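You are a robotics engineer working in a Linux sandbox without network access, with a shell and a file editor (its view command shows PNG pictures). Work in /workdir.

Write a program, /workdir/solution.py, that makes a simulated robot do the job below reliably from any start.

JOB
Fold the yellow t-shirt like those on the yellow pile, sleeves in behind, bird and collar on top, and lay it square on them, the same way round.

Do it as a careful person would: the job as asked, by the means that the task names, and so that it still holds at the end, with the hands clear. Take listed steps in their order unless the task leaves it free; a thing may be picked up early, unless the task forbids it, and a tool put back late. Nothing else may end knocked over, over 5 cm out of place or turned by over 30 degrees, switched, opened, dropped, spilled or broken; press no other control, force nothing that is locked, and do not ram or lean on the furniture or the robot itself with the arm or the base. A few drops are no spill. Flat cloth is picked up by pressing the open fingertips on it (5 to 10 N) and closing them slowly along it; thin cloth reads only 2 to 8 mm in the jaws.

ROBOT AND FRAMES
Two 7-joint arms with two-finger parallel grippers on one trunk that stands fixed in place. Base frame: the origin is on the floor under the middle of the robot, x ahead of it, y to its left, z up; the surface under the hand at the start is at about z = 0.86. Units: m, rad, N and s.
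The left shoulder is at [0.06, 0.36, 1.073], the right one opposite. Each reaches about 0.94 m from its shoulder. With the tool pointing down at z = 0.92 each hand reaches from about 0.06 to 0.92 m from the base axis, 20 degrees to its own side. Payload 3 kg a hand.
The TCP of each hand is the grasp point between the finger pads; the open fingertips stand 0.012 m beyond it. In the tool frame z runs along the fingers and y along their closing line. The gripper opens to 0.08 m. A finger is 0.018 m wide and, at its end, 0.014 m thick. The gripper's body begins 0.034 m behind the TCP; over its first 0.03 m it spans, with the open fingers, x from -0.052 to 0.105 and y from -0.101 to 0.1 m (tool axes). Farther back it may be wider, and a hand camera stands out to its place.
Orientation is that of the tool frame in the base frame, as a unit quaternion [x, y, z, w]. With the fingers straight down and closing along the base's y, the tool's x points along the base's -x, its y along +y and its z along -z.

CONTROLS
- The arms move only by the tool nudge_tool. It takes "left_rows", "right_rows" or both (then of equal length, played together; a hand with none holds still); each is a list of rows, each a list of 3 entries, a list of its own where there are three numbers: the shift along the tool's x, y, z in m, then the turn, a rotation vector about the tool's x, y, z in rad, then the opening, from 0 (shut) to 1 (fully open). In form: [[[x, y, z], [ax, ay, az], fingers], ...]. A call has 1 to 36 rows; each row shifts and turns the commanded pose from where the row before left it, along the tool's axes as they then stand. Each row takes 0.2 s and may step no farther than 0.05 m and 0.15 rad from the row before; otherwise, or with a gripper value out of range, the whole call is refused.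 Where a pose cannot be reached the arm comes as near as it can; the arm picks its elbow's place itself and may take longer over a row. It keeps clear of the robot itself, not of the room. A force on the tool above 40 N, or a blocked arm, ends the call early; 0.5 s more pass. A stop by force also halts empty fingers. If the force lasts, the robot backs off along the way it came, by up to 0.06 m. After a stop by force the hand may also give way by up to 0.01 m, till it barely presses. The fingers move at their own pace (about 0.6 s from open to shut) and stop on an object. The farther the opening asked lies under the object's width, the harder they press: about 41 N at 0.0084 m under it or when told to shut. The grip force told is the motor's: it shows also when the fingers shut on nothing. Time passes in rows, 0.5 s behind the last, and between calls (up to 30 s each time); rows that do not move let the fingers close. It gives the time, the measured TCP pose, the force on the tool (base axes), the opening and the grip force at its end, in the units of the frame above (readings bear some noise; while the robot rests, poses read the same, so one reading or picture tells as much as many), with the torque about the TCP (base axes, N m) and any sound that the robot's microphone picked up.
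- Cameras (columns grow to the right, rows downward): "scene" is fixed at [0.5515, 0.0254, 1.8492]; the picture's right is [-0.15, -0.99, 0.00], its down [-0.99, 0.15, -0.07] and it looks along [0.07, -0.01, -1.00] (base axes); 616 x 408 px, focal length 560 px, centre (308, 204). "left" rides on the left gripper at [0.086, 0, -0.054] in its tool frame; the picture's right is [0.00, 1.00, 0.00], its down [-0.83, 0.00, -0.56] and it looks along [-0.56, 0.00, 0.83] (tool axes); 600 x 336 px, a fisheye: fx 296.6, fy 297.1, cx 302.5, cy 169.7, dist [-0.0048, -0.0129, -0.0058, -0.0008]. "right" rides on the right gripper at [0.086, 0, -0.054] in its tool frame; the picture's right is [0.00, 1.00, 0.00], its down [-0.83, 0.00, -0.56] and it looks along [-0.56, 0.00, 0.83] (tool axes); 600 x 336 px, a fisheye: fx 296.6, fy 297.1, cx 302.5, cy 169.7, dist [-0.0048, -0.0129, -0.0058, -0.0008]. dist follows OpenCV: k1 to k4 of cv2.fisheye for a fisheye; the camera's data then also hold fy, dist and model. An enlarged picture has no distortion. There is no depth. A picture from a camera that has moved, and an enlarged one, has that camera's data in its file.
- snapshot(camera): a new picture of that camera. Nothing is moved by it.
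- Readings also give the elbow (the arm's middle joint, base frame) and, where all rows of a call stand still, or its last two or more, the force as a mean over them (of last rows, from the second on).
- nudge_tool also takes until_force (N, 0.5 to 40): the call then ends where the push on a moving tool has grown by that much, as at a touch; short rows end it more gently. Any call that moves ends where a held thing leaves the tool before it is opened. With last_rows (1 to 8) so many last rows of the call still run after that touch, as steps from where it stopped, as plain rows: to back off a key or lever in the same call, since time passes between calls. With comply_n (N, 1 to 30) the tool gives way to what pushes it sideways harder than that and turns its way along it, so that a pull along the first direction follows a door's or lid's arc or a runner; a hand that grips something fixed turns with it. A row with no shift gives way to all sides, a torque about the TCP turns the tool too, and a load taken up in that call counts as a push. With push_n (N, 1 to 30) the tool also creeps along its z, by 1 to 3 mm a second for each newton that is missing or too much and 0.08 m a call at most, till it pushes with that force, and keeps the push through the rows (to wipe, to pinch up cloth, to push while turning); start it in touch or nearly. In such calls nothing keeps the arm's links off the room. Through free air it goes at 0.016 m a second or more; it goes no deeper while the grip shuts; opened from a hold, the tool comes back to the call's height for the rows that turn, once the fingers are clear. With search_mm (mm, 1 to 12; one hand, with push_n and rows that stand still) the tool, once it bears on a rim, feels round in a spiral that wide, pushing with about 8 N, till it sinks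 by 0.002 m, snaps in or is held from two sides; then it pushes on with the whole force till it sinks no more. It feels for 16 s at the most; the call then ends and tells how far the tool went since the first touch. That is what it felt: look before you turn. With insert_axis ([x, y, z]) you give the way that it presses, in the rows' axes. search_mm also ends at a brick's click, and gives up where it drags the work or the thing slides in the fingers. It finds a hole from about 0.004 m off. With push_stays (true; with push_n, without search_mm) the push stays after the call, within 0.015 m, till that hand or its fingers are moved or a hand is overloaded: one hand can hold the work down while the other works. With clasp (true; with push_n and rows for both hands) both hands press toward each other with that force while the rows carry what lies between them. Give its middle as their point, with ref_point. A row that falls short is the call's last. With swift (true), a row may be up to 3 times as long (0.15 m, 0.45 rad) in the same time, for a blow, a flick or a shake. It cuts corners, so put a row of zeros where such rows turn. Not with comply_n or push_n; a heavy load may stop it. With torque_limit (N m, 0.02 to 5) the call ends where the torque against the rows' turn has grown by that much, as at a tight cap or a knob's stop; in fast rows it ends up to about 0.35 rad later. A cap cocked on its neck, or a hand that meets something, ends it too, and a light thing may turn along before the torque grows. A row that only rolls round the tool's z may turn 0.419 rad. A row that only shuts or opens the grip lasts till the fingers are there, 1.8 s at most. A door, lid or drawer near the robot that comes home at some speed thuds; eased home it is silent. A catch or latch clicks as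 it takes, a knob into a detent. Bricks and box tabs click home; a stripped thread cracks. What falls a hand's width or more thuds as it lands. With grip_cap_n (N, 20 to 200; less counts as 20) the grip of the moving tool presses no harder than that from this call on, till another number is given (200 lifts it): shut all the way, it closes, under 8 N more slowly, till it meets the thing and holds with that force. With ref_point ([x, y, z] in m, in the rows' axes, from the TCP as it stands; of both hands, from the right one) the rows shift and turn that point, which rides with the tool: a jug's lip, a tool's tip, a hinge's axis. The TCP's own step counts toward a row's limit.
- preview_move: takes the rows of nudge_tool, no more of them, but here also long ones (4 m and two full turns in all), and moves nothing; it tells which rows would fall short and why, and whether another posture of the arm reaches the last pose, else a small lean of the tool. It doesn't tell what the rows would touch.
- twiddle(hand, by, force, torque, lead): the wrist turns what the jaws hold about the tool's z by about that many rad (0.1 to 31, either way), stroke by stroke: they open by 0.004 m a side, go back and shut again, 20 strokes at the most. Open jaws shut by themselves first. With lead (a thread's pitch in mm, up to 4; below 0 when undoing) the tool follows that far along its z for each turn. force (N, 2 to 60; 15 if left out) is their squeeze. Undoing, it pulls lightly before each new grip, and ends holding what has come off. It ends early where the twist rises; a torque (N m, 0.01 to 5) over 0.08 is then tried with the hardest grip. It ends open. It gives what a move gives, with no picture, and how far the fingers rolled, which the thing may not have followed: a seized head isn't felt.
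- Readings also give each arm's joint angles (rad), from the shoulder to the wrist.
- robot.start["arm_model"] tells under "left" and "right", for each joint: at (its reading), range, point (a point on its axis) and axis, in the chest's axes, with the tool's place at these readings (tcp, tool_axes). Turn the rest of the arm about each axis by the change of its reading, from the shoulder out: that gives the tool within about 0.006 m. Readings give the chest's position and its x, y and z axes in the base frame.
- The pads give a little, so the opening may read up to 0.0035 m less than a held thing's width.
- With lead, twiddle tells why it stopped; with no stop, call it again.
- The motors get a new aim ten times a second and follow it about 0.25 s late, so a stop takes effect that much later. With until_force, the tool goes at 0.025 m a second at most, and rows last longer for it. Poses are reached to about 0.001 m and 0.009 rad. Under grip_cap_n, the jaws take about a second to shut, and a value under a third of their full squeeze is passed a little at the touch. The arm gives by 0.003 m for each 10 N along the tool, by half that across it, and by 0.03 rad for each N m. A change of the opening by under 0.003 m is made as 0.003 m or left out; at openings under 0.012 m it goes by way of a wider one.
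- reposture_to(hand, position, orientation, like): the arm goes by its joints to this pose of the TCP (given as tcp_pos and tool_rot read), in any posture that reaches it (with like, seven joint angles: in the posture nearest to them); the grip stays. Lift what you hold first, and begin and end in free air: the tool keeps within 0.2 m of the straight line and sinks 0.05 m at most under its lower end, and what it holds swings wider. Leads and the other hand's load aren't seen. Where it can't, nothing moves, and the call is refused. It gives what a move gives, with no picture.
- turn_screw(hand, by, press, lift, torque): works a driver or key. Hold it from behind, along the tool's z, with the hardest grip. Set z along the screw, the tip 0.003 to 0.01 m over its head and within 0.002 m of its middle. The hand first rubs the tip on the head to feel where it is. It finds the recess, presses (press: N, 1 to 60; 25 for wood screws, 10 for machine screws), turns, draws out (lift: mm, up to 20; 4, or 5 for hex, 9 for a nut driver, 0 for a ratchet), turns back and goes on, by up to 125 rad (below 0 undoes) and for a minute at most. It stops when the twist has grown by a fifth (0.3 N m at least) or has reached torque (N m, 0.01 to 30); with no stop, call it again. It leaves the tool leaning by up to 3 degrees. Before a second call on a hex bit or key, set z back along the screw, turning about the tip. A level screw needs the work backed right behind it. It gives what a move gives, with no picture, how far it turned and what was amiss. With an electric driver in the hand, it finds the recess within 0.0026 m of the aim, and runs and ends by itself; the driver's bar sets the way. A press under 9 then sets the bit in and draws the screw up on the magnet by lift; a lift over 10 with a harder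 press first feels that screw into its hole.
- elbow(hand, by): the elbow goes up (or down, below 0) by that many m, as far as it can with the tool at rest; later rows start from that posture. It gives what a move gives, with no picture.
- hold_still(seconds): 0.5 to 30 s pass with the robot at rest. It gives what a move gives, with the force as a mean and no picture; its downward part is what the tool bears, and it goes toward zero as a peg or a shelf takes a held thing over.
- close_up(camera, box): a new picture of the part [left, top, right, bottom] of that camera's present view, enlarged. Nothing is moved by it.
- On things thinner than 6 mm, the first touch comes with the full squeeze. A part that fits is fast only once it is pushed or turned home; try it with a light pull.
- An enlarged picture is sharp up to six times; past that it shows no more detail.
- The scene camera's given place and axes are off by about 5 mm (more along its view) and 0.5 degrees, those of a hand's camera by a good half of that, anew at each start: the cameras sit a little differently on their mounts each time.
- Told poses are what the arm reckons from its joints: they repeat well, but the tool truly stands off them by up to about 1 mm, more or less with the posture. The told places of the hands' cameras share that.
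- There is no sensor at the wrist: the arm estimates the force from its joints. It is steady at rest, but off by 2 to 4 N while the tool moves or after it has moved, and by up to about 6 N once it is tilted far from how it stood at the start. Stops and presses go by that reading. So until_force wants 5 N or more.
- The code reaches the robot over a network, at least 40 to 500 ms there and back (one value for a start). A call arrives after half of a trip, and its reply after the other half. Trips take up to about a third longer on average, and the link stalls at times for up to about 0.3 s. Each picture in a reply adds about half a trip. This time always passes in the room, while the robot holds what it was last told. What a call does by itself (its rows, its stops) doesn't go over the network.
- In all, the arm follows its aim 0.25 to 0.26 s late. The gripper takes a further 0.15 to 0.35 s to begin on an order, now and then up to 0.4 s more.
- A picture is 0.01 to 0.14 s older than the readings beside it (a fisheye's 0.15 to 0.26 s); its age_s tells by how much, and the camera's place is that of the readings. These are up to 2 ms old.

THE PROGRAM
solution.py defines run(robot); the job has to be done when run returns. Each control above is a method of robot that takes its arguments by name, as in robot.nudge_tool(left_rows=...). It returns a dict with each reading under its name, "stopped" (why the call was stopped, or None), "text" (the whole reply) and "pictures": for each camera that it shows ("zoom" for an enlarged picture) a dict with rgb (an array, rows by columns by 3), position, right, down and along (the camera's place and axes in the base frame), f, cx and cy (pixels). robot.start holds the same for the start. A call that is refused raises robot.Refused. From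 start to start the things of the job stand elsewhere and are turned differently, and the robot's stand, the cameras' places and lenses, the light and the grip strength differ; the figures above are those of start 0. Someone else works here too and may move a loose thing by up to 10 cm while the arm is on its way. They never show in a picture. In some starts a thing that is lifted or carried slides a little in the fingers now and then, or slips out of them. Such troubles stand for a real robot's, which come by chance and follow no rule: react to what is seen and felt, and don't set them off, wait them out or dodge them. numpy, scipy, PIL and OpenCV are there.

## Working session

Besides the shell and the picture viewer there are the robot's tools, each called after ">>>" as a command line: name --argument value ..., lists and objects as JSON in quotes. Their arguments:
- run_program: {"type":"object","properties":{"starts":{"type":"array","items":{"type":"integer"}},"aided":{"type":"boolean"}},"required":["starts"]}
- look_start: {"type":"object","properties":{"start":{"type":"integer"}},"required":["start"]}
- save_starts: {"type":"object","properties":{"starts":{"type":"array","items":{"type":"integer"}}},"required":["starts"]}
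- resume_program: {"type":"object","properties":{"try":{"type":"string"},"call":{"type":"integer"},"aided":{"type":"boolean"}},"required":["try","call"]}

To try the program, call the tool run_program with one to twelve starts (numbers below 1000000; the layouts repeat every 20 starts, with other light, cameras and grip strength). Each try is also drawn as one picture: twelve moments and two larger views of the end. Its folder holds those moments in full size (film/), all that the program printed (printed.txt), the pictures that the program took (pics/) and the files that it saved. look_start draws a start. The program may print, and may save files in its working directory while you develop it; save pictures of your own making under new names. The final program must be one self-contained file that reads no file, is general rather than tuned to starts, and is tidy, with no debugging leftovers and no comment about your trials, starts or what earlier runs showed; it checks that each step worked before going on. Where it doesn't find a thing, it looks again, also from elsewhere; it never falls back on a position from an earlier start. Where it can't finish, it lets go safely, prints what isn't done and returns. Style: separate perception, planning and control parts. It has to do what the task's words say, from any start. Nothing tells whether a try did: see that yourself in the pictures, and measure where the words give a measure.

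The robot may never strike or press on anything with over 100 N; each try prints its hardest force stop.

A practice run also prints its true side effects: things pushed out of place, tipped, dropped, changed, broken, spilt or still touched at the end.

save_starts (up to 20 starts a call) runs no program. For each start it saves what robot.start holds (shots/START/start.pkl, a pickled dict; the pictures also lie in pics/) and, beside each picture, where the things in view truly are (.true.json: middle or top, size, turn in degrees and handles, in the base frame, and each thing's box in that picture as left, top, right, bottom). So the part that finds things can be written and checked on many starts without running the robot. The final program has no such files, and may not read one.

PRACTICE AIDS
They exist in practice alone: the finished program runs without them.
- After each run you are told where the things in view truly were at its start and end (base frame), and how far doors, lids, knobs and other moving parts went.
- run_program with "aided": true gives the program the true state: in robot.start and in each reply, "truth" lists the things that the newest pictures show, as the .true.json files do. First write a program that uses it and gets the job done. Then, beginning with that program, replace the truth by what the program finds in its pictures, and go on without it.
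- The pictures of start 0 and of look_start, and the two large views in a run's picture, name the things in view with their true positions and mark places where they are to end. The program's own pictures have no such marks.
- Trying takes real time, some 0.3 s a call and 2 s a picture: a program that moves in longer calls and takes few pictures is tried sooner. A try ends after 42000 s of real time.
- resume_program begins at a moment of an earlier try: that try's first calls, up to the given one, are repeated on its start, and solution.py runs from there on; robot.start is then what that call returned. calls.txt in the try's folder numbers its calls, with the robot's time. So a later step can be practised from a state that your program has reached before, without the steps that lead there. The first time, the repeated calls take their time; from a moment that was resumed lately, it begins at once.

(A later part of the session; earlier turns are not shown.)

>>> run_program --starts '[120,121,122,125,127,128,130,132,133,134,136,139]'

```text
start 120: the program ran to its end; ended at 242 s after 146 calls; force stops 0; side effects: none; picture: runs/016_start120/film.png
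truly, at the start (base frame, m): yellow t-shirt middle [0.642, -0.18, 0.862], its own corners (two of the hem, then the upper outer ends) [[0.484, -0.018, 0.862], [0.441, -0.284, 0.865], [0.696, -0.401, 0.863], [0.762, 0.012, 0.863]], the middle of its top edge [0.801, -0.206, 0.862], 100% lying open; folded yellow t-shirt middle [0.587, 0.285, 0.898], turned -109.0 degrees; folded yellow t-shirt middle [0.596, 0.279, 0.878], turned -111.0 degrees; shirt pile board middle [0.599, 0.286, 0.881], turned -110.0 degrees; blunt pencil middle [0.851, 0.35, 0.864], turned -84.0 degrees; separated paint bottle middle [0.88, 0.25, 0.908], turned 90.0 degrees; blunt pencil middle [0.851, 0.39, 0.864], turned -87.0 degrees
truly, at the end (base frame, m): yellow t-shirt middle [0.577, 0.289, 0.921], its own corners (two of the hem, then the upper outer ends) [[0.668, 0.287, 0.919], [0.648, 0.238, 0.917], [0.619, 0.3, 0.928], [0.615, 0.271, 0.925]], the middle of its top edge [0.662, 0.261, 0.924], 29% lying open; folded yellow t-shirt middle [0.588, 0.285, 0.898], turned -109.0 degrees; folded yellow t-shirt middle [0.596, 0.279, 0.878], turned -111.0 degrees; shirt pile board middle [0.599, 0.286, 0.881], turned -110.0 degrees; separated paint bottle middle [0.88, 0.25, 0.908], turned 90.0 degrees; blunt pencil middle [0.851, 0.35, 0.864], turned -84.0 degrees; separated paint bottle middle [0.88, 0.18, 0.908], turned 90.0 degrees
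truly, parts that move: paint shaker switch turns from 0 (shut) to 36 (open) degrees: -0 at the start, -0 to -0 on the way, -0 at the end; ultrasonic run key slides from 0 (shut) to 4 (open) mm: -0 at the start, -0 to -0 on the way, -0 at the end; paint shaker cup turns from 0 (shut) to 360 (open) degrees: -0 at the start, -0 to -0 on the way, -0 at the end; shavings drawer slides from 0 (shut) to 78 (open) mm: 0 at the start, 0 to 0 on the way, 0 at the end
Done: the shirt lies folded on the pile.

start 121: the program ran to its end; ended at 253 s after 143 calls; force stops 0; side effects: none; picture: runs/016_start121/film.png
truly, at the start (base frame, m): yellow t-shirt middle [0.635, -0.18, 0.862], its own corners (two of the hem, then the upper outer ends) [[0.819, -0.313, 0.862], [0.816, -0.043, 0.865], [0.545, 0.028, 0.863], [0.55, -0.39, 0.863]], the middle of its top edge [0.474, -0.182, 0.862], 100% lying open; folded yellow t-shirt middle [0.591, 0.331, 0.898], turned -85.0 degrees; folded yellow t-shirt middle [0.6, 0.338, 0.878], turned -88.0 degrees; shirt pile board middle [0.6, 0.337, 0.881], turned -86.0 degrees; separated paint bottle middle [0.88, 0.25, 0.908], turned 90.0 degrees; separated paint bottle middle [0.88, 0.18, 0.908], turned 90.0 degrees; blunt pencil middle [0.851, 0.35, 0.864], turned -84.0 degrees
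truly, at the end (base frame, m): yellow t-shirt middle [0.585, 0.328, 0.92], its own corners (two of the hem, then the upper outer ends) [[0.666, 0.365, 0.919], [0.661, 0.287, 0.919], [0.626, 0.322, 0.913], [0.623, 0.317, 0.922]], the middle of its top edge [0.672, 0.339, 0.91], 30% lying open; folded yellow t-shirt middle [0.591, 0.331, 0.898], turned -85.0 degrees; folded yellow t-shirt middle [0.6, 0.338, 0.878], turned -88.0 degrees; shirt pile board middle [0.6, 0.337, 0.881], turned -86.0 degrees; blunt pencil middle [0.851, 0.35, 0.864], turned -84.0 degrees; separated paint bottle middle [0.88, 0.25, 0.908], turned 90.0 degrees; blunt pencil middle [0.851, 0.39, 0.864], turned -87.0 degrees; blunt pencil middle [0.851, 0.43, 0.864], turned -90.0 degrees
truly, parts that move: ultrasonic run key slides from 0 (shut) to 4 (open) mm: -0 at the start, -0 to -0 on the way, -0 at the end; paint shaker switch turns from 0 (shut) to 36 (open) degrees: -0 at the start, -0 to -0 on the way, -0 at the end; paint shaker cup turns from 0 (shut) to 360 (open) degrees: -0 at the start, -0 to -0 on the way, -0 at the end; shavings drawer slides from 0 (shut) to 78 (open) mm: 0 at the start, 0 to 0 on the way, 0 at the end
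Done: the shirt lies folded on the pile.

start 122: the program ran to its end; ended at 120 s after 65 calls; force stops 0; side effects: none; picture: runs/016_start122/film.png
truly, at the start (base frame, m): yellow t-shirt middle [0.642, -0.18, 0.862], its own corners (two of the hem, then the upper outer ends) [[0.462, -0.042, 0.862], [0.458, -0.311, 0.865], [0.727, -0.39, 0.863], [0.733, 0.028, 0.863]], the middle of its top edge [0.803, -0.182, 0.862], 100% lying open; folded yellow t-shirt middle [0.587, 0.3, 0.898], turned -66.0 degrees; folded yellow t-shirt middle [0.593, 0.312, 0.878], turned -69.0 degrees; shirt pile board middle [0.595, 0.309, 0.881], turned -67.0 degrees; separated paint bottle middle [0.88, 0.25, 0.908], turned 90.0 degrees; blunt pencil middle [0.851, 0.35, 0.864], turned -84.0 degrees; separated paint bottle middle [0.88, 0.18, 0.908], turned 90.0 degrees; blunt pencil middle [0.851, 0.39, 0.864], turned -87.0 degrees; blunt pencil middle [0.851, 0.43, 0.864], turned -90.0 degrees
truly, at the end (base frame, m): yellow t-shirt middle [0.636, -0.138, 0.866], its own corners (two of the hem, then the upper outer ends) [[0.529, 0.014, 0.862], [0.451, -0.06, 0.862], [0.57, -0.314, 0.865], [0.648, -0.221, 0.861]], the middle of its top edge [0.773, -0.229, 0.862], 70% lying open; folded yellow t-shirt middle [0.587, 0.3, 0.898], turned -66.0 degrees; folded yellow t-shirt middle [0.593, 0.312, 0.878], turned -69.0 degrees; shirt pile board middle [0.595, 0.309, 0.881], turned -67.0 degrees; blunt pencil middle [0.851, 0.35, 0.864], turned -84.0 degrees; separated paint bottle middle [0.88, 0.25, 0.908], turned 90.0 degrees
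truly, parts that move: ultrasonic run key slides from 0 (shut) to 4 (open) mm: -0 at the start, -0 to -0 on the way, -0 at the end; paint shaker switch turns from 0 (shut) to 36 (open) degrees: -0 at the start, -0 to -0 on the way, -0 at the end; paint shaker cup turns from 0 (shut) to 360 (open) degrees: -0 at the start, -0 to -0 on the way, -0 at the end; painting bench top left drawer slides from 0 (shut) to 601 (open) mm: 0 at the start, 0 to 0 on the way, 0 at the end; painting bench bottom left drawer slides from 0 (shut) to 601 (open) mm: 0 at the start, 0 to 0 on the way, 0 at the end; painting bench top far left drawer slides from 0 (shut) to 601 (open) mm: 0 at the start, 0 to 0 on the way, 0 at the end; painting bench bottom far left drawer slides from 0 (shut) to 601 (open) mm: 0 at the start, 0 to 0 on the way, 0 at the end
Not done: folding the shirt onto the pile, patting it flat, making sure that it lies neatly (the shirt's front no longer lies flat).

start 125: the program ran to its end; ended at 245 s after 142 calls; force stops 0; side effects: none; picture: runs/016_start125/film.png
truly, at the start (base frame, m): yellow t-shirt middle [0.642, -0.18, 0.862], its own corners (two of the hem, then the upper outer ends) [[0.456, -0.051, 0.862], [0.465, -0.32, 0.865], [0.737, -0.386, 0.863], [0.723, 0.032, 0.863]], the middle of its top edge [0.803, -0.174, 0.862], 100% lying open; folded yellow t-shirt middle [0.582, 0.248, 0.898], turned -69.0 degrees; folded yellow t-shirt middle [0.589, 0.26, 0.878], turned -72.0 degrees; shirt pile board middle [0.59, 0.256, 0.881], turned -71.0 degrees
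truly, at the end (base frame, m): yellow t-shirt middle [0.574, 0.249, 0.92], its own corners (two of the hem, then the upper outer ends) [[0.64, 0.316, 0.921], [0.66, 0.255, 0.918], [0.603, 0.281, 0.927], [0.609, 0.253, 0.926]], the middle of its top edge [0.651, 0.284, 0.915], 29% lying open; folded yellow t-shirt middle [0.582, 0.248, 0.898], turned -69.0 degrees; folded yellow t-shirt middle [0.589, 0.26, 0.878], turned -72.0 degrees; shirt pile board middle [0.59, 0.256, 0.881], turned -71.0 degrees; separated paint bottle middle [0.88, 0.25, 0.908], turned 90.0 degrees; separated paint bottle middle [0.88, 0.18, 0.908], turned 90.0 degrees
truly, parts that move: ultrasonic run key slides from 0 (shut) to 4 (open) mm: -0 at the start, -0 to -0 on the way, -0 at the end; paint shaker switch turns from 0 (shut) to 36 (open) degrees: -0 at the start, -0 to -0 on the way, -0 at the end; paint shaker cup turns from 0 (shut) to 360 (open) degrees: -0 at the start, -0 to -0 on the way, -0 at the end; painting bench top left drawer slides from 0 (shut) to 601 (open) mm: 0 at the start, 0 to 0 on the way, 0 at the end; painting bench bottom left drawer slides from 0 (shut) to 601 (open) mm: 0 at the start, 0 to 0 on the way, 0 at the end; painting bench top far left drawer slides from 0 (shut) to 601 (open) mm: 0 at the start, 0 to 0 on the way, 0 at the end; painting bench bottom far left drawer slides from 0 (shut) to 601 (open) mm: 0 at the start, 0 to 0 on the way, 0 at the end; shavings drawer slides from 0 (shut) to 78 (open) mm: 0 at the start, 0 to 0 on the way, 0 at the end
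Done: the shirt lies folded on the pile.

start 127: the program ran to its end; ended at 281 s after 143 calls; force stops 0; side effects: none; picture: runs/016_start127/film.png
truly, at the start (base frame, m): yellow t-shirt middle [0.642, -0.181, 0.862], its own corners (two of the hem, then the upper outer ends) [[0.482, -0.02, 0.862], [0.442, -0.287, 0.865], [0.698, -0.4, 0.863], [0.76, 0.013, 0.863]], the middle of its top edge [0.801, -0.204, 0.862], 100% lying open; folded yellow t-shirt middle [0.583, 0.246, 0.898], turned -73.0 degrees; folded yellow t-shirt middle [0.591, 0.258, 0.878], turned -76.0 degrees; shirt pile board middle [0.592, 0.254, 0.881], turned -75.0 degrees; separated paint bottle middle [0.88, 0.25, 0.908], turned 90.0 degrees; separated paint bottle middle [0.88, 0.18, 0.908], turned 90.0 degrees
truly, at the end (base frame, m): yellow t-shirt middle [0.577, 0.243, 0.919], its own corners (two of the hem, then the upper outer ends) [[0.642, 0.317, 0.917], [0.67, 0.216, 0.916], [0.615, 0.274, 0.92], [0.62, 0.242, 0.919]], the middle of its top edge [0.661, 0.268, 0.913], 30% lying open; folded yellow t-shirt middle [0.584, 0.246, 0.898], turned -73.0 degrees; folded yellow t-shirt middle [0.591, 0.258, 0.878], turned -76.0 degrees; shirt pile board middle [0.592, 0.254, 0.881], turned -75.0 degrees; separated paint bottle middle [0.88, 0.25, 0.908], turned 90.0 degrees; separated paint bottle middle [0.88, 0.18, 0.908], turned 90.0 degrees
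truly, parts that move: paint shaker switch turns from 0 (shut) to 36 (open) degrees: -0 at the start, -0 to -0 on the way, -0 at the end; ultrasonic run key slides from 0 (shut) to 4 (open) mm: -0 at the start, -0 to -0 on the way, -0 at the end; paint shaker cup turns from 0 (shut) to 360 (open) degrees: -0 at the start, -0 to -0 on the way, -0 at the end; shavings drawer slides from 0 (shut) to 78 (open) mm: 0 at the start, 0 to 0 on the way, 0 at the end
Done: the shirt lies folded on the pile.

start 128: the program ran to its end; ended at 246 s after 147 calls; force stops 0; side effects: none; picture: runs/016_start128/film.png
truly, at the start (base frame, m): yellow t-shirt middle [0.635, -0.179, 0.862], its own corners (two of the hem, then the upper outer ends) [[0.793, -0.342, 0.862], [0.837, -0.076, 0.865], [0.582, 0.042, 0.863], [0.514, -0.371, 0.863]], the middle of its top edge [0.476, -0.153, 0.862], 100% lying open; folded yellow t-shirt middle [0.598, 0.32, 0.898], turned -80.0 degrees; folded yellow t-shirt middle [0.607, 0.33, 0.878], turned -83.0 degrees; shirt pile board middle [0.607, 0.326, 0.881], turned -81.0 degrees; separated paint bottle middle [0.88, 0.25, 0.908], turned 90.0 degrees; blunt pencil middle [0.851, 0.35, 0.864], turned -84.0 degrees; separated paint bottle middle [0.88, 0.18, 0.908], turned 90.0 degrees; blunt pencil middle [0.851, 0.39, 0.864], turned -87.0 degrees; blunt pencil middle [0.851, 0.43, 0.864], turned -90.0 degrees; airbrush colour cup middle [0.88, 0.01, 0.876], turned 90.0 degrees; airbrush colour cup middle [0.88, 0.07, 0.876], turned 90.0 degrees
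truly, at the end (base frame, m): yellow t-shirt middle [0.586, 0.32, 0.92], its own corners (two of the hem, then the upper outer ends) [[0.669, 0.365, 0.915], [0.667, 0.296, 0.923], [0.623, 0.339, 0.915], [0.628, 0.315, 0.93]], the middle of its top edge [0.671, 0.34, 0.914], 30% lying open; folded yellow t-shirt middle [0.598, 0.32, 0.898], turned -80.0 degrees; folded yellow t-shirt middle [0.607, 0.33, 0.878], turned -83.0 degrees; shirt pile board middle [0.607, 0.326, 0.881], turned -81.0 degrees; separated paint bottle middle [0.88, 0.25, 0.908], turned 90.0 degrees; blunt pencil middle [0.851, 0.35, 0.864], turned -84.0 degrees; blunt pencil middle [0.851, 0.39, 0.864], turned -87.0 degrees; blunt pencil middle [0.851, 0.43, 0.864], turned -90.0 degrees; separated paint bottle middle [0.88, 0.18, 0.908], turned 90.0 degrees
truly, parts that move: paint shaker switch turns from 0 (shut) to 36 (open) degrees: -0 at the start, -0 to -0 on the way, -0 at the end; ultrasonic run key slides from 0 (shut) to 4 (open) mm: -0 at the start, -0 to -0 on the way, -0 at the end; paint shaker cup turns from 0 (shut) to 360 (open) degrees: -0 at the start, -0 to -0 on the way, -0 at the end; shavings drawer slides from 0 (shut) to 78 (open) mm: 0 at the start, 0 to 0 on the way, 0 at the end
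Done: the shirt lies folded on the pile.

start 130: the program ran to its end; ended at 242 s after 149 calls; force stops 0; side effects: none; picture: runs/016_start130/film.png
truly, at the start (base frame, m): yellow t-shirt middle [0.642, -0.18, 0.862], its own corners (two of the hem, then the upper outer ends) [[0.47, -0.032, 0.862], [0.451, -0.301, 0.865], [0.714, -0.395, 0.863], [0.745, 0.022, 0.863]], the middle of its top edge [0.803, -0.192, 0.862], 100% lying open; folded yellow t-shirt middle [0.552, 0.231, 0.898], turned -89.0 degrees; folded yellow t-shirt middle [0.56, 0.233, 0.878], turned -92.0 degrees; shirt pile board middle [0.563, 0.236, 0.881], turned -91.0 degrees
truly, at the end (base frame, m): yellow t-shirt middle [0.542, 0.23, 0.92], its own corners (two of the hem, then the upper outer ends) [[0.627, 0.263, 0.923], [0.626, 0.188, 0.918], [0.577, 0.258, 0.923], [0.578, 0.206, 0.914]], the middle of its top edge [0.629, 0.23, 0.916], 29% lying open; folded yellow t-shirt middle [0.553, 0.231, 0.898], turned -89.0 degrees; folded yellow t-shirt middle [0.561, 0.234, 0.878], turned -92.0 degrees; shirt pile board middle [0.563, 0.236, 0.881], turned -90.0 degrees
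truly, parts that move: ultrasonic run key slides from 0 (shut) to 4 (open) mm: -0 at the start, -0 to -0 on the way, -0 at the end; paint shaker switch turns from 0 (shut) to 36 (open) degrees: -0 at the start, -0 to -0 on the way, -0 at the end; paint shaker cup turns from 0 (shut) to 360 (open) degrees: -0 at the start, -0 to -0 on the way, -0 at the end
Done: the shirt lies folded on the pile.

start 132: the program ran to its end; ended at 245 s after 144 calls; force stops 0; side effects: none; picture: runs/016_start132/film.png
truly, at the start (base frame, m): yellow t-shirt middle [0.635, -0.181, 0.862], its own corners (two of the hem, then the upper outer ends) [[0.835, -0.287, 0.862], [0.795, -0.021, 0.865], [0.517, 0.013, 0.863], [0.579, -0.4, 0.863]], the middle of its top edge [0.476, -0.204, 0.862], 100% lying open; folded yellow t-shirt middle [0.582, 0.321, 0.898], turned -82.0 degrees; folded yellow t-shirt middle [0.592, 0.33, 0.878], turned -84.0 degrees; shirt pile board middle [0.592, 0.327, 0.881], turned -83.0 degrees; separated paint bottle middle [0.88, 0.25, 0.908], turned 90.0 degrees; blunt pencil middle [0.851, 0.35, 0.864], turned -84.0 degrees
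truly, at the end (base frame, m): yellow t-shirt middle [0.572, 0.325, 0.919], its own corners (two of the hem, then the upper outer ends) [[0.647, 0.39, 0.915], [0.658, 0.271, 0.918], [0.612, 0.317, 0.913], [0.618, 0.309, 0.914]], the middle of its top edge [0.66, 0.339, 0.91], 29% lying open; folded yellow t-shirt middle [0.583, 0.321, 0.898], turned -82.0 degrees; folded yellow t-shirt middle [0.592, 0.33, 0.878], turned -84.0 degrees; shirt pile board middle [0.592, 0.327, 0.881], turned -83.0 degrees; blunt pencil middle [0.851, 0.35, 0.864], turned -84.0 degrees; separated paint bottle middle [0.88, 0.25, 0.908], turned 90.0 degrees; blunt pencil middle [0.851, 0.39, 0.864], turned -87.0 degrees
truly, parts that move: ultrasonic run key slides from 0 (shut) to 4 (open) mm: -0 at the start, -0 to -0 on the way, -0 at the end; paint shaker switch turns from 0 (shut) to 36 (open) degrees: -0 at the start, -0 to -0 on the way, -0 at the end; paint shaker cup turns from 0 (shut) to 360 (open) degrees: -0 at the start, -0 to -0 on the way, -0 at the end; painting bench top left drawer slides from 0 (shut) to 601 (open) mm: 0 at the start, 0 to 0 on the way, 0 at the end; painting bench top far left drawer slides from 0 (shut) to 601 (open) mm: 0 at the start, 0 to 0 on the way, 0 at the end; painting bench bottom far left drawer slides from 0 (shut) to 601 (open) mm: 0 at the start, 0 to 0 on the way, 0 at the end; shavings drawer slides from 0 (shut) to 78 (open) mm: 0 at the start, 0 to 0 on the way, 0 at the end
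Done: the shirt lies folded on the pile.

start 133: the program ran to its end; ended at 258 s after 142 calls; force stops 0; side effects: none; picture: runs/016_start133/film.png
truly, at the start (base frame, m): yellow t-shirt middle [0.635, -0.18, 0.862], its own corners (two of the hem, then the upper outer ends) [[0.824, -0.305, 0.862], [0.81, -0.037, 0.865], [0.537, 0.025, 0.863], [0.558, -0.393, 0.863]], the middle of its top edge [0.474, -0.188, 0.862], 100% lying open; folded yellow t-shirt middle [0.607, 0.281, 0.898], turned -86.0 degrees; folded yellow t-shirt middle [0.617, 0.286, 0.878], turned -89.0 degrees; shirt pile board middle [0.617, 0.286, 0.881], turned -87.0 degrees; airbrush colour cup middle [0.88, 0.01, 0.876], turned 90.0 degrees; separated paint bottle middle [0.88, 0.25, 0.908], turned 90.0 degrees; ultrasonic run key middle [0.971, -0.042, 0.89], slid to -0.0 (shut 0.0, open 0.004); airbrush colour cup middle [0.88, 0.07, 0.876], turned 90.0 degrees; blunt pencil middle [0.851, 0.35, 0.864], turned -84.0 degrees; separated paint bottle middle [0.88, 0.18, 0.908], turned 90.0 degrees; blunt pencil middle [0.851, 0.39, 0.864], turned -87.0 degrees; painting bench top left drawer middle [0.777, -0.219, 0.73], slid to 0.0 (shut 0.0, open 0.601); blunt pencil middle [0.851, 0.43, 0.864], turned -90.0 degrees
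truly, at the end (base frame, m): yellow t-shirt middle [0.595, 0.283, 0.921], its own corners (two of the hem, then the upper outer ends) [[0.669, 0.313, 0.92], [0.666, 0.264, 0.926], [0.635, 0.293, 0.918], [0.643, 0.268, 0.936]], the middle of its top edge [0.685, 0.295, 0.911], 31% lying open; folded yellow t-shirt middle [0.608, 0.281, 0.898], turned -86.0 degrees; folded yellow t-shirt middle [0.617, 0.286, 0.878], turned -89.0 degrees; shirt pile board middle [0.617, 0.286, 0.881], turned -87.0 degrees; separated paint bottle middle [0.88, 0.25, 0.908], turned 90.0 degrees; separated paint bottle middle [0.88, 0.18, 0.908], turned 90.0 degrees; blunt pencil middle [0.851, 0.35, 0.864], turned -84.0 degrees; blunt pencil middle [0.851, 0.39, 0.864], turned -87.0 degrees
truly, parts that move: ultrasonic run key slides from 0 (shut) to 4 (open) mm: -0 at the start, -0 to -0 on the way, -0 at the end; painting bench top left drawer slides from 0 (shut) to 601 (open) mm: 0 at the start, 0 to 0 on the way, 0 at the end; paint shaker switch turns from 0 (shut) to 36 (open) degrees: -0 at the start, -0 to -0 on the way, -0 at the end; painting bench bottom left drawer slides from 0 (shut) to 601 (open) mm: 0 at the start, 0 to 0 on the way, 0 at the end; paint shaker cup turns from 0 (shut) to 360 (open) degrees: -0 at the start, -0 to -0 on the way, -0 at the end; shavings drawer slides from 0 (shut) to 78 (open) mm: 0 at the start, 0 to 0 on the way, 0 at the end
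Done: the shirt lies folded on the pile.

start 134: the program ran to its end; ended at 237 s after 143 calls; force stops 0; side effects: none; picture: runs/016_start134/film.png
truly, at the start (base frame, m): yellow t-shirt middle [0.635, -0.18, 0.862], its own corners (two of the hem, then the upper outer ends) [[0.809, -0.325, 0.862], [0.825, -0.056, 0.865], [0.56, 0.035, 0.863], [0.535, -0.383, 0.863]], the middle of its top edge [0.474, -0.17, 0.862], 100% lying open; folded yellow t-shirt middle [0.582, 0.302, 0.898], turned -99.0 degrees; folded yellow t-shirt middle [0.59, 0.296, 0.878], turned -102.0 degrees; shirt pile board middle [0.593, 0.305, 0.881], turned -100.0 degrees
truly, at the end (base frame, m): yellow t-shirt middle [0.573, 0.308, 0.92], its own corners (two of the hem, then the upper outer ends) [[0.664, 0.329, 0.922], [0.639, 0.278, 0.919], [0.61, 0.277, 0.917], [0.612, 0.291, 0.93]], the middle of its top edge [0.662, 0.3, 0.923], 29% lying open; folded yellow t-shirt middle [0.582, 0.302, 0.898], turned -99.0 degrees; folded yellow t-shirt middle [0.59, 0.296, 0.878], turned -102.0 degrees; shirt pile board middle [0.593, 0.305, 0.881], turned -100.0 degrees; separated paint bottle middle [0.88, 0.25, 0.908], turned 90.0 degrees; blunt pencil middle [0.851, 0.35, 0.864], turned -84.0 degrees
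truly, parts that move: ultrasonic run key slides from 0 (shut) to 4 (open) mm: -0 at the start, -0 to -0 on the way, -0 at the end; paint shaker switch turns from 0 (shut) to 36 (open) degrees: -0 at the start, -0 to -0 on the way, -0 at the end; paint shaker cup turns from 0 (shut) to 360 (open) degrees: -0 at the start, -0 to -0 on the way, -0 at the end; shavings drawer slides from 0 (shut) to 78 (open) mm: 0 at the start, 0 to 0 on the way, 0 at the end
Done: the shirt lies folded on the pile.

start 136: the program ran to its end; ended at 242 s after 143 calls; force stops 0; side effects: none; picture: runs/016_start136/film.png
truly, at the start (base frame, m): yellow t-shirt middle [0.642, -0.181, 0.862], its own corners (two of the hem, then the upper outer ends) [[0.491, -0.012, 0.862], [0.436, -0.275, 0.865], [0.685, -0.403, 0.863], [0.771, 0.006, 0.863]], the middle of its top edge [0.8, -0.214, 0.862], 100% lying open; folded yellow t-shirt middle [0.592, 0.249, 0.898], turned -73.0 degrees; folded yellow t-shirt middle [0.6, 0.261, 0.878], turned -76.0 degrees; shirt pile board middle [0.601, 0.257, 0.881], turned -75.0 degrees
truly, at the end (base frame, m): yellow t-shirt middle [0.583, 0.246, 0.921], its own corners (two of the hem, then the upper outer ends) [[0.658, 0.301, 0.922], [0.665, 0.248, 0.917], [0.606, 0.275, 0.931], [0.628, 0.249, 0.914]], the middle of its top edge [0.663, 0.271, 0.914], 28% lying open; folded yellow t-shirt middle [0.593, 0.249, 0.898], turned -73.0 degrees; folded yellow t-shirt middle [0.6, 0.261, 0.878], turned -76.0 degrees; shirt pile board middle [0.601, 0.257, 0.881], turned -75.0 degrees; separated paint bottle middle [0.88, 0.25, 0.908], turned 90.0 degrees; separated paint bottle middle [0.88, 0.18, 0.908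], turned 90.0 degrees; blunt pencil middle [0.851, 0.35, 0.864], turned -84.0 degrees
truly, parts that move: paint shaker switch turns from 0 (shut) to 36 (open) degrees: -0 at the start, -0 to -0 on the way, -0 at the end; ultrasonic run key slides from 0 (shut) to 4 (open) mm: -0 at the start, -0 to -0 on the way, -0 at the end; paint shaker cup turns from 0 (shut) to 360 (open) degrees: -0 at the start, -0 to -0 on the way, -0 at the end; shavings drawer slides from 0 (shut) to 78 (open) mm: 0 at the start, 0 to 0 on the way, 0 at the end
Done: the shirt lies folded on the pile.

start 139: the program ran to its end; ended at 291 s after 143 calls; force stops 0; side effects: none; picture: runs/016_start139/film.png
truly, at the start (base frame, m): yellow t-shirt middle [0.642, -0.179, 0.862], its own corners (two of the hem, then the upper outer ends) [[0.45, -0.06, 0.862], [0.472, -0.328, 0.865], [0.747, -0.381, 0.863], [0.713, 0.036, 0.863]], the middle of its top edge [0.803, -0.166, 0.862], 100% lying open; folded yellow t-shirt middle [0.581, 0.275, 0.898], turned -87.0 degrees; folded yellow t-shirt middle [0.59, 0.28, 0.878], turned -90.0 degrees; shirt pile board middle [0.591, 0.281, 0.881], turned -88.0 degrees; blunt pencil middle [0.851, 0.39, 0.864], turned -87.0 degrees; blunt pencil middle [0.851, 0.35, 0.864], turned -84.0 degrees; blunt pencil middle [0.851, 0.43, 0.864], turned -90.0 degrees
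truly, at the end (base frame, m): yellow t-shirt middle [0.574, 0.276, 0.92], its own corners (two of the hem, then the upper outer ends) [[0.656, 0.322, 0.919], [0.66, 0.241, 0.919], [0.612, 0.298, 0.921], [0.614, 0.279, 0.914]], the middle of its top edge [0.659, 0.284, 0.913], 29% lying open; folded yellow t-shirt middle [0.581, 0.275, 0.898], turned -87.0 degrees; folded yellow t-shirt middle [0.59, 0.28, 0.878], turned -90.0 degrees; shirt pile board middle [0.591, 0.281, 0.881], turned -88.0 degrees; separated paint bottle middle [0.88, 0.25, 0.908], turned 90.0 degrees; separated paint bottle middle [0.88, 0.18, 0.908], turned 90.0 degrees
truly, parts that move: paint shaker switch turns from 0 (shut) to 36 (open) degrees: -0 at the start, -0 to -0 on the way, -0 at the end; ultrasonic run key slides from 0 (shut) to 4 (open) mm: -0 at the start, -0 to -0 on the way, -0 at the end; paint shaker cup turns from 0 (shut) to 360 (open) degrees: -0 at the start, -0 to -0 on the way, -0 at the end; painting bench top left drawer slides from 0 (shut) to 601 (open) mm: 0 at the start, 0 to 0 on the way, 0 at the end; painting bench bottom left drawer slides from 0 (shut) to 601 (open) mm: 0 at the start, 0 to 0 on the way, 0 at the end; painting bench top far left drawer slides from 0 (shut) to 601 (open) mm: 0 at the start, 0 to 0 on the way, 0 at the end; painting bench bottom far left drawer slides from 0 (shut) to 601 (open) mm: 0 at the start, 0 to 0 on the way, 0 at the end; shavings drawer slides from 0 (shut) to 78 (open) mm: 0 at the start, 0 to 0 on the way, 0 at the end
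Done: the shirt lies folded on the pile.
```

```bash
cd /workdir; sed -i 's/count("snapshot {.camera.: .left.}")\]\[:-4\]/&/' dev/ends.py; python dev/summ.py 016; python dev/ends.py 016; cp /tmp/m.png /tmp/ends.png; ls runs/016_start122/pics | tail -12; grep -v "^    Q" runs/016_start122/log.txt | tail -42 | cut -c1-220
```

```text
start120 top 0.9066 0 None  pb0.0019 
   [[133 134 134 212 138] [134 134 133 211 138]] m0.00 m0.00 P3.2/3.5 pb0.0019 
   [[80 77 73 72 71] [131 132 134 212 142]] m0.00 m0.00 P3.2/3.2 pb0.0018 
   [[76 75 73 72 71] [77 78 78 77 72]] strip 0.3429 0.1502 z0.000 m0.00 m0.00 P6.6/7.3 pb0.0074 pb0.0031 
   end [] 0.1755, width=0.1511) [-0.0935 -0.0767] [0.0871 0.0821] [-0.0338  0.0008] rims [-0.0802  0.0868] sides [0. 0. 0. 0.] top0.000
start121 top 0.9058 1 None  pb0.0009 
   [[133 134 133 213 142] [133 133 134 212 143]] m0.00 m0.00 P2.9/3.0 pb0.0008 
   [[134 134 134 212 135] [78 78 77 75 71]] m0.00 m0.00 P3.2/3.0 pb0.0008 
   [[77 77 76 77 78] [82 79 75 72 70]] strip 0.3437 0.1518 z0.000 m0.00 m0.00 P4.9/6.3 pb0.0050 pb- 
   end [] 0.1737, width=0.1538) [-0.0893 -0.0842] [0.0908 0.0761] [-0.0236 -0.0006] rims [-0.0855  0.0844] sides [0. 0. 0. 0.] top0.000
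start122 top 0.9046 2 None  pb0.0010 
   [[134 134 135 212 139] [134 134 135 212 142]] m0.00 m0.00 P3.1/3.1 pb0.0019
start125 top 0.9031 5 None  pb0.0005 
   [[134 134 135 211 144] [134 134 135 211 146]] m0.00 m0.00 P3.1/3.4 pb0.0006 
   [[78 76 73 73 73] [134 134 135 214 147]] m0.00 m0.00 P3.4/3.1 pb0.0005 
   [[75 71 71 70 70] [84 80 78 78 76]] strip 0.3470 0.1484 z0.000 m0.00 m0.00 P6.1/6.1 pb0.0042 pb- 
   end [] 0.1770, width=0.1540) [-0.0902 -0.0741] [0.0922 0.0902] [-0.0314 -0.0004] rims [-0.0792  0.0927] sides [0. 0. 0. 0.] top0.000
start127 top 0.9045 7 None  pb0.0003 
   [[134 134 134 212 140] [134 134 134 212 139]] m0.00 m0.00 P3.0/3.4 pb0.0007 
   [[78 78 76 74 74] [132 132 134 214 138]] m0.00 m0.00 P3.8/3.0 pb0.0025 
   [[79 77 74 72 70] [74 77 77 76 70]] strip 0.3424 0.1501 z0.000 m0.00 m0.00 P7.2/5.7 pb0.0038 pb0.0023 
   end [] 0.1741, width=0.1618) [-0.0903 -0.0841] [0.0891 0.09  ] [-0.0304 -0.005 ] rims [-0.0902  0.0874] sides [0. 0. 0. 0.] top0.000
start128 top 0.9044 8 {'BLIND_ON': True}  pb0.0014 
   [[134 135 134 212 144] [133 134 134 212 144]] m0.00 m0.00 P3.2/3.2 pb0.0011 
   [[133 133 134 214 141] [80 79 79 75 70]] m0.00 m0.00 P3.2/3.2 pb0.0010 
   [[83 81 78 76 74] [76 76 77 77 74]] strip 0.3458 0.1537 z0.000 m0.01 m0.00 SLIP P6.5/7.0 pb0.0065 pb- pb- pb- 
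   end [] 0.1739, width=0.1575) [-0.0947 -0.0821] [0.0878 0.0843] [-0.0308  0.0062] rims [-0.0845  0.0886] sides [0. 0. 0. 0.] top0.000
start130 top 0.9053 10 {'BLIND_ON': True}  pb0.0005 
   [[134 134 134 213 138] [134 134 134 212 143]] m0.00 m0.00 SLIP P3.4/3.5 pb0.0004 
   [[78 78 76 73 73] [132 133 135 213 142]] m0.00 m0.00 P3.7/3.5 pb0.0016 
   [[73 73 72 72 71] [82 82 77 74 70]] strip 0.3454 0.1492 z0.000 m0.00 m0.00 SLIP P7.1/7.2 pb0.0065 pb0.0020 pb- pb- 
   end [] 0.1784, width=0.1539) [-0.0934 -0.0825] [0.089  0.0808] [-0.0342 -0.0045] rims [-0.0835  0.0848] sides [0. 0. 0. 0.] top0.000
start132 top 0.9048 12 None  pb0.0009 
   [[134 134 134 212 143] [134 134 134 214 145]] m0.00 m0.00 P3.4/3.4 pb0.0011 
   [[133 133 135 213 141] [80 79 78 76 72]] m0.00 m0.00 P3.7/3.4 pb0.0006 
   [[80 80 77 76 77] [81 81 80 76 73]] strip 0.3450 0.1558 z0.000 m0.00 m0.00 SLIP P6.5/6.5 pb0.0044 pb- 
   end [] 0.1758, width=0.1569) [-0.0908 -0.0739] [0.0871 0.0956] [-0.0293  0.0063] rims [-0.0795  0.0965] sides [0. 0. 0. 0.] top0.000
start133 top 0.9048 13 None  pb0.0009 
   [[132 132 133 214 135] [132 133 133 213 136]] m0.00 m0.00 P3.2/3.2 pb0.0012 
   [[131 133 134 213 134] [81 79 78 75 74]] m0.00 m0.00 P3.4/3.7 pb0.0013 
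   [[81 82 79 76 76] [79 78 79 76 73]] strip 0.3401 0.1555 z0.000 m0.00 m0.01 P6.5/6.6 pb0.0046 pb- 
   end [] 0.1763, width=0.1594) [-0.0961 -0.0798] [0.0858 0.0875] [-0.0266  0.0067] rims [-0.0831  0.0905] sides [0. 0. 0. 0.] top0.000
start134 top 0.9056 14 None  pb0.0016 
   [[133 133 134 213 143] [133 134 134 213 143]] m0.00 m0.00 P3.2/3.5 pb0.0015 
   [[133 134 134 212 137] [78 77 77 75 72]] m0.00 m0.00 P3.5/3.5 pb0.0021 
   [[82 82 78 77 77] [79 79 81 79 74]] strip 0.3441 0.1579 z0.000 m0.00 m0.00 SLIP P6.5/6.0 pb0.0032 pb0.0026 
   end [] 0.1796, width=0.1573) [-0.0939 -0.0791] [0.0892 0.0887] [-0.0308  0.0044] rims [-0.0799  0.0922] sides [0. 0. 0. 0.] top0.000
start136 top 0.9044 16 None  pb0.0020 
   [[133 133 133 212 134] [133 133 133 211 137]] m0.00 m0.00 P3.2/3.5 pb0.0008 
   [[79 77 77 74 74] [131 132 134 213 136]] m0.00 m0.00 P3.5/3.2 pb0.0007 
   [[71 71 73 73 73] [80 80 77 75 70]] strip 0.3431 0.1492 z0.000 m0.00 m0.00 SLIP P6.9/6.7 pb0.0053 pb- 
   end [] 0.1743, width=0.1529) [-0.0897 -0.077 ] [0.088  0.0866] [-0.0324 -0.0028] rims [-0.0786  0.0891] sides [0. 0. 0. 0.] top0.000
start139 top 0.9060 19 None  pb0.0010 
   [[133 134 134 212 138] [133 133 133 212 141]] m0.00 m0.00 P3.1/3.2 pb0.0003 
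   [[78 76 75 72 72] [131 132 134 214 140]] m0.00 m0.00 P3.4/3.0 pb0.0010 
   [[78 75 73 70 70] [79 79 76 74 72]] strip 0.3417 0.1486 z0.000 m0.00 m0.00 SLIP P6.4/5.2 pb0.0038 pb0.0014 
   end [] 0.1756, width=0.1538) [-0.0896 -0.0779] [0.0901 0.0845] [-0.0305  0.0016] rims [-0.081   0.0872] sides [0. 0. 0. 0.] top0.000
045_right.json
045_right.png
051_left.json
051_left.png
052_right.json
052_right.png
076_left.json
076_left.png
078_right.json
078_right.png
081_right.json
081_right.png
## variant 2 None [
## pattern 0.3530 0.2144 [0.2307 0.0008] 0.0023
32 reposture_to {'hand': 'left'} real=177 t=53.9 l [0.5322, 0.3229, 1.1777] Fz-0.2 w0.0801 r [0.5382, -0.1805, 1.2783] Fz-2.0 w0.0801
33 reposture_to {'hand': 'right'} real=187 t=57.1 l [0.5326, 0.3222, 1.1778] Fz-0.6 w0.0801 r [0.5458, -0.1817, 1.2778] Fz-2.2 w0.0801
34 nudge_tool {'left_rows': 1} real=191 t=58.1 l [0.5325, 0.3222, 1.1778] Fz-0.6 w0.0801 r [0.5456, -0.1817, 1.2779] Fz-2.1 w0.0801
35 snapshot {'camera': 'left'} real=193
## placed_by (array([ 0.    , -0.0003]), -0.0072, 0.0010)
36 reposture_to {'hand': 'right'} real=201 t=60.8 l [0.5325, 0.3222, 1.1778] Fz-0.6 w0.0801 r [0.5457, -0.1817, 1.2779] Fz-2.1 w0.0801
37 snapshot {'camera': 'right'} real=204
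## look Frame(origin=array([ 0.4617, -0.1787]), angle=-0.0159) [[134, 134, 135, 212, 139], [134, 134, 135, 212, 142]]
38 reposture_to {'hand': 'right'} real=218 t=65.6 l [0.5326, 0.3221, 1.1778] Fz0.1 w0.0801 r [0.7817, -0.1937, 1.015] Fz-1.5 w0.0801
39 reposture_to {'hand': 'left'} real=230 t=69.1 l [0.4958, -0.0663, 1.0145] Fz0.1 w0.0801 r [0.7816, -0.1939, 1.0151] Fz-1.8 w0.0801
40 nudge_tool {'left_rows': 5} real=236 t=70.9 l [0.4829, -0.125, 0.9253] Fz1.3 w0.0354 r [0.7954, -0.135, 0.9255] Fz-3.2 w0.0350
41 snapshot {'camera': 'left'} real=240
## mismatch 0.0
42 snapshot {'camera': 'right'} real=244
## mismatch 0.0
43 nudge_tool {'left_rows': 3} real=257 t=73.5 l [0.4826, -0.1245, 0.883] Fz-0.3 w0.0354 r [0.7951, -0.1355, 0.8831] Fz-2.6 w0.0350
44 nudge_tool {'left_rows': 9, 'push_n': 8} real=358 t=76.1 l [0.4826, -0.1245, 0.8744] Fz7.9 w0.0354 r [0.7956, -0.1356, 0.8743] Fz7.9 w0.0350
45 nudge_tool {'left_rows': 1, 'push_n': 8} real=474 t=78.6 l [0.4829, -0.1246, 0.8745] Fz7.8 w0.0282 r [0.7955, -0.1347, 0.8745] Fz6.6 w0.0282
46 nudge_tool {'left_rows': 1, 'push_n': 8} real=583 t=80.5 l [0.4831, -0.1247, 0.8745] Fz8.1 w0.0211 r [0.7957, -0.1351, 0.8744] Fz7.7 w0.0214
47 nudge_tool {'left_rows': 1, 'push_n': 8} real=707 t=82.7 l [0.4831, -0.1247, 0.8741] Fz9.6 w0.0143 r [0.7956, -0.1343, 0.8745] Fz9.0 w0.0117
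48 nudge_tool {'left_rows': 1, 'push_n': 8} real=816 t=84.6 l [0.4831, -0.1244, 0.8742] Fz7.5 w0.0066 r [0.7954, -0.1345, 0.8745] Fz8.3 w0.0071
49 nudge_tool {'left_rows': 1, 'push_n': 8} real=892 t=85.8 l [0.4834, -0.1248, 0.8741] Fz9.3 w0.0031 r [0.7954, -0.1344, 0.8745] Fz8.0 w0.0031
50 nudge_tool {'left_rows': 4} real=980 t=87.4 l [0.4821, -0.1238, 0.9205] Fz-1.2 w0.0031 r [0.7952, -0.1363, 0.9181] Fz-2.6 w0.0031
## pinched 3.1/3.1
51 nudge_tool {'left_rows': 16} real=1154 t=92.2 l [0.3512, -0.1642, 1.1505] Fz0.8 w0.0029 r [0.5534, -0.4037, 1.1486] Fz-3.0 w0.0031
52 nudge_tool {'left_rows': 15} real=1351 t=96.7 l [0.5412, -0.0047, 0.9185] Fz-1.4 w0.0031 r [0.7416, -0.2438, 0.92] Fz-1.8 w0.0031
53 nudge_tool {'left_rows': 5} real=1452 t=99.2 l [0.5909, 0.0378, 0.8874] Fz-0.4 w0.0031 r [0.7907, -0.2028, 0.8873] Fz-3.7 w0.0031
54 nudge_tool {'left_rows': 1} real=1494 t=100.6 l [0.5909, 0.0377, 0.8875] Fz-0.4 w0.0350 r [0.7907, -0.2027, 0.8872] Fz-3.6 w0.0350
55 nudge_tool {'left_rows': 5} real=1517 t=102.4 l [0.6082, 0.0517, 0.9317] Fz-2.2 w0.0350 r [0.8061, -0.1874, 0.9322] Fz-3.9 w0.0350
56 nudge_tool {'left_rows': 5} real=1523 t=104.9 l [0.626, 0.065, 1.0731] Fz-0.3 w0.0350 r [0.7841, -0.2059, 1.0728] Fz-3.0 w0.0350
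57 reposture_to {'hand': 'left'} real=1534 t=108.9 l [0.5327, 0.323, 1.1774] Fz0.2 w0.0350 r [0.784, -0.2056, 1.0729] Fz-3.3 w0.0350
58 reposture_to {'hand': 'right'} real=1544 t=112.5 l [0.5328, 0.3224, 1.1772] Fz-0.2 w0.0350 r [0.5463, -0.1815, 1.2776] Fz-2.9 w0.0350
59 nudge_tool {'left_rows': 1} real=1550 t=115.0 l [0.5329, 0.3225, 1.1772] Fz-0.2 w0.0801 r [0.5456, -0.1816, 1.2776] Fz-3.9 w0.0801
60 snapshot {'camera': 'left'} real=1553
## placed_by (array([-0.0003, -0.0005]), -0.0132, 0.0019)
61 reposture_to {'hand': 'right'} real=1556 t=116.6 l [0.5328, 0.3225, 1.1772] Fz-0.2 w0.0801 r [0.5456, -0.1816, 1.2776] Fz-3.8 w0.0801
62 snapshot {'camera': 'right'} real=1558
63 reposture_to {'hand': 'right'} real=1562 t=118.4 l [0.5329, 0.3224, 1.1772] Fz0.0 w0.0801 r [0.5273, -0.142, 1.2777] Fz-3.1 w0.0801
64 snapshot {'camera': 'right'} real=1565
65 nudge_tool {'left_rows': 1} real=1568 t=120.0 l [0.5329, 0.3224, 1.1772] Fz0.0 w0.0801 r [0.5276, -0.1424, 1.2777] Fz-3.0 w0.0801
```

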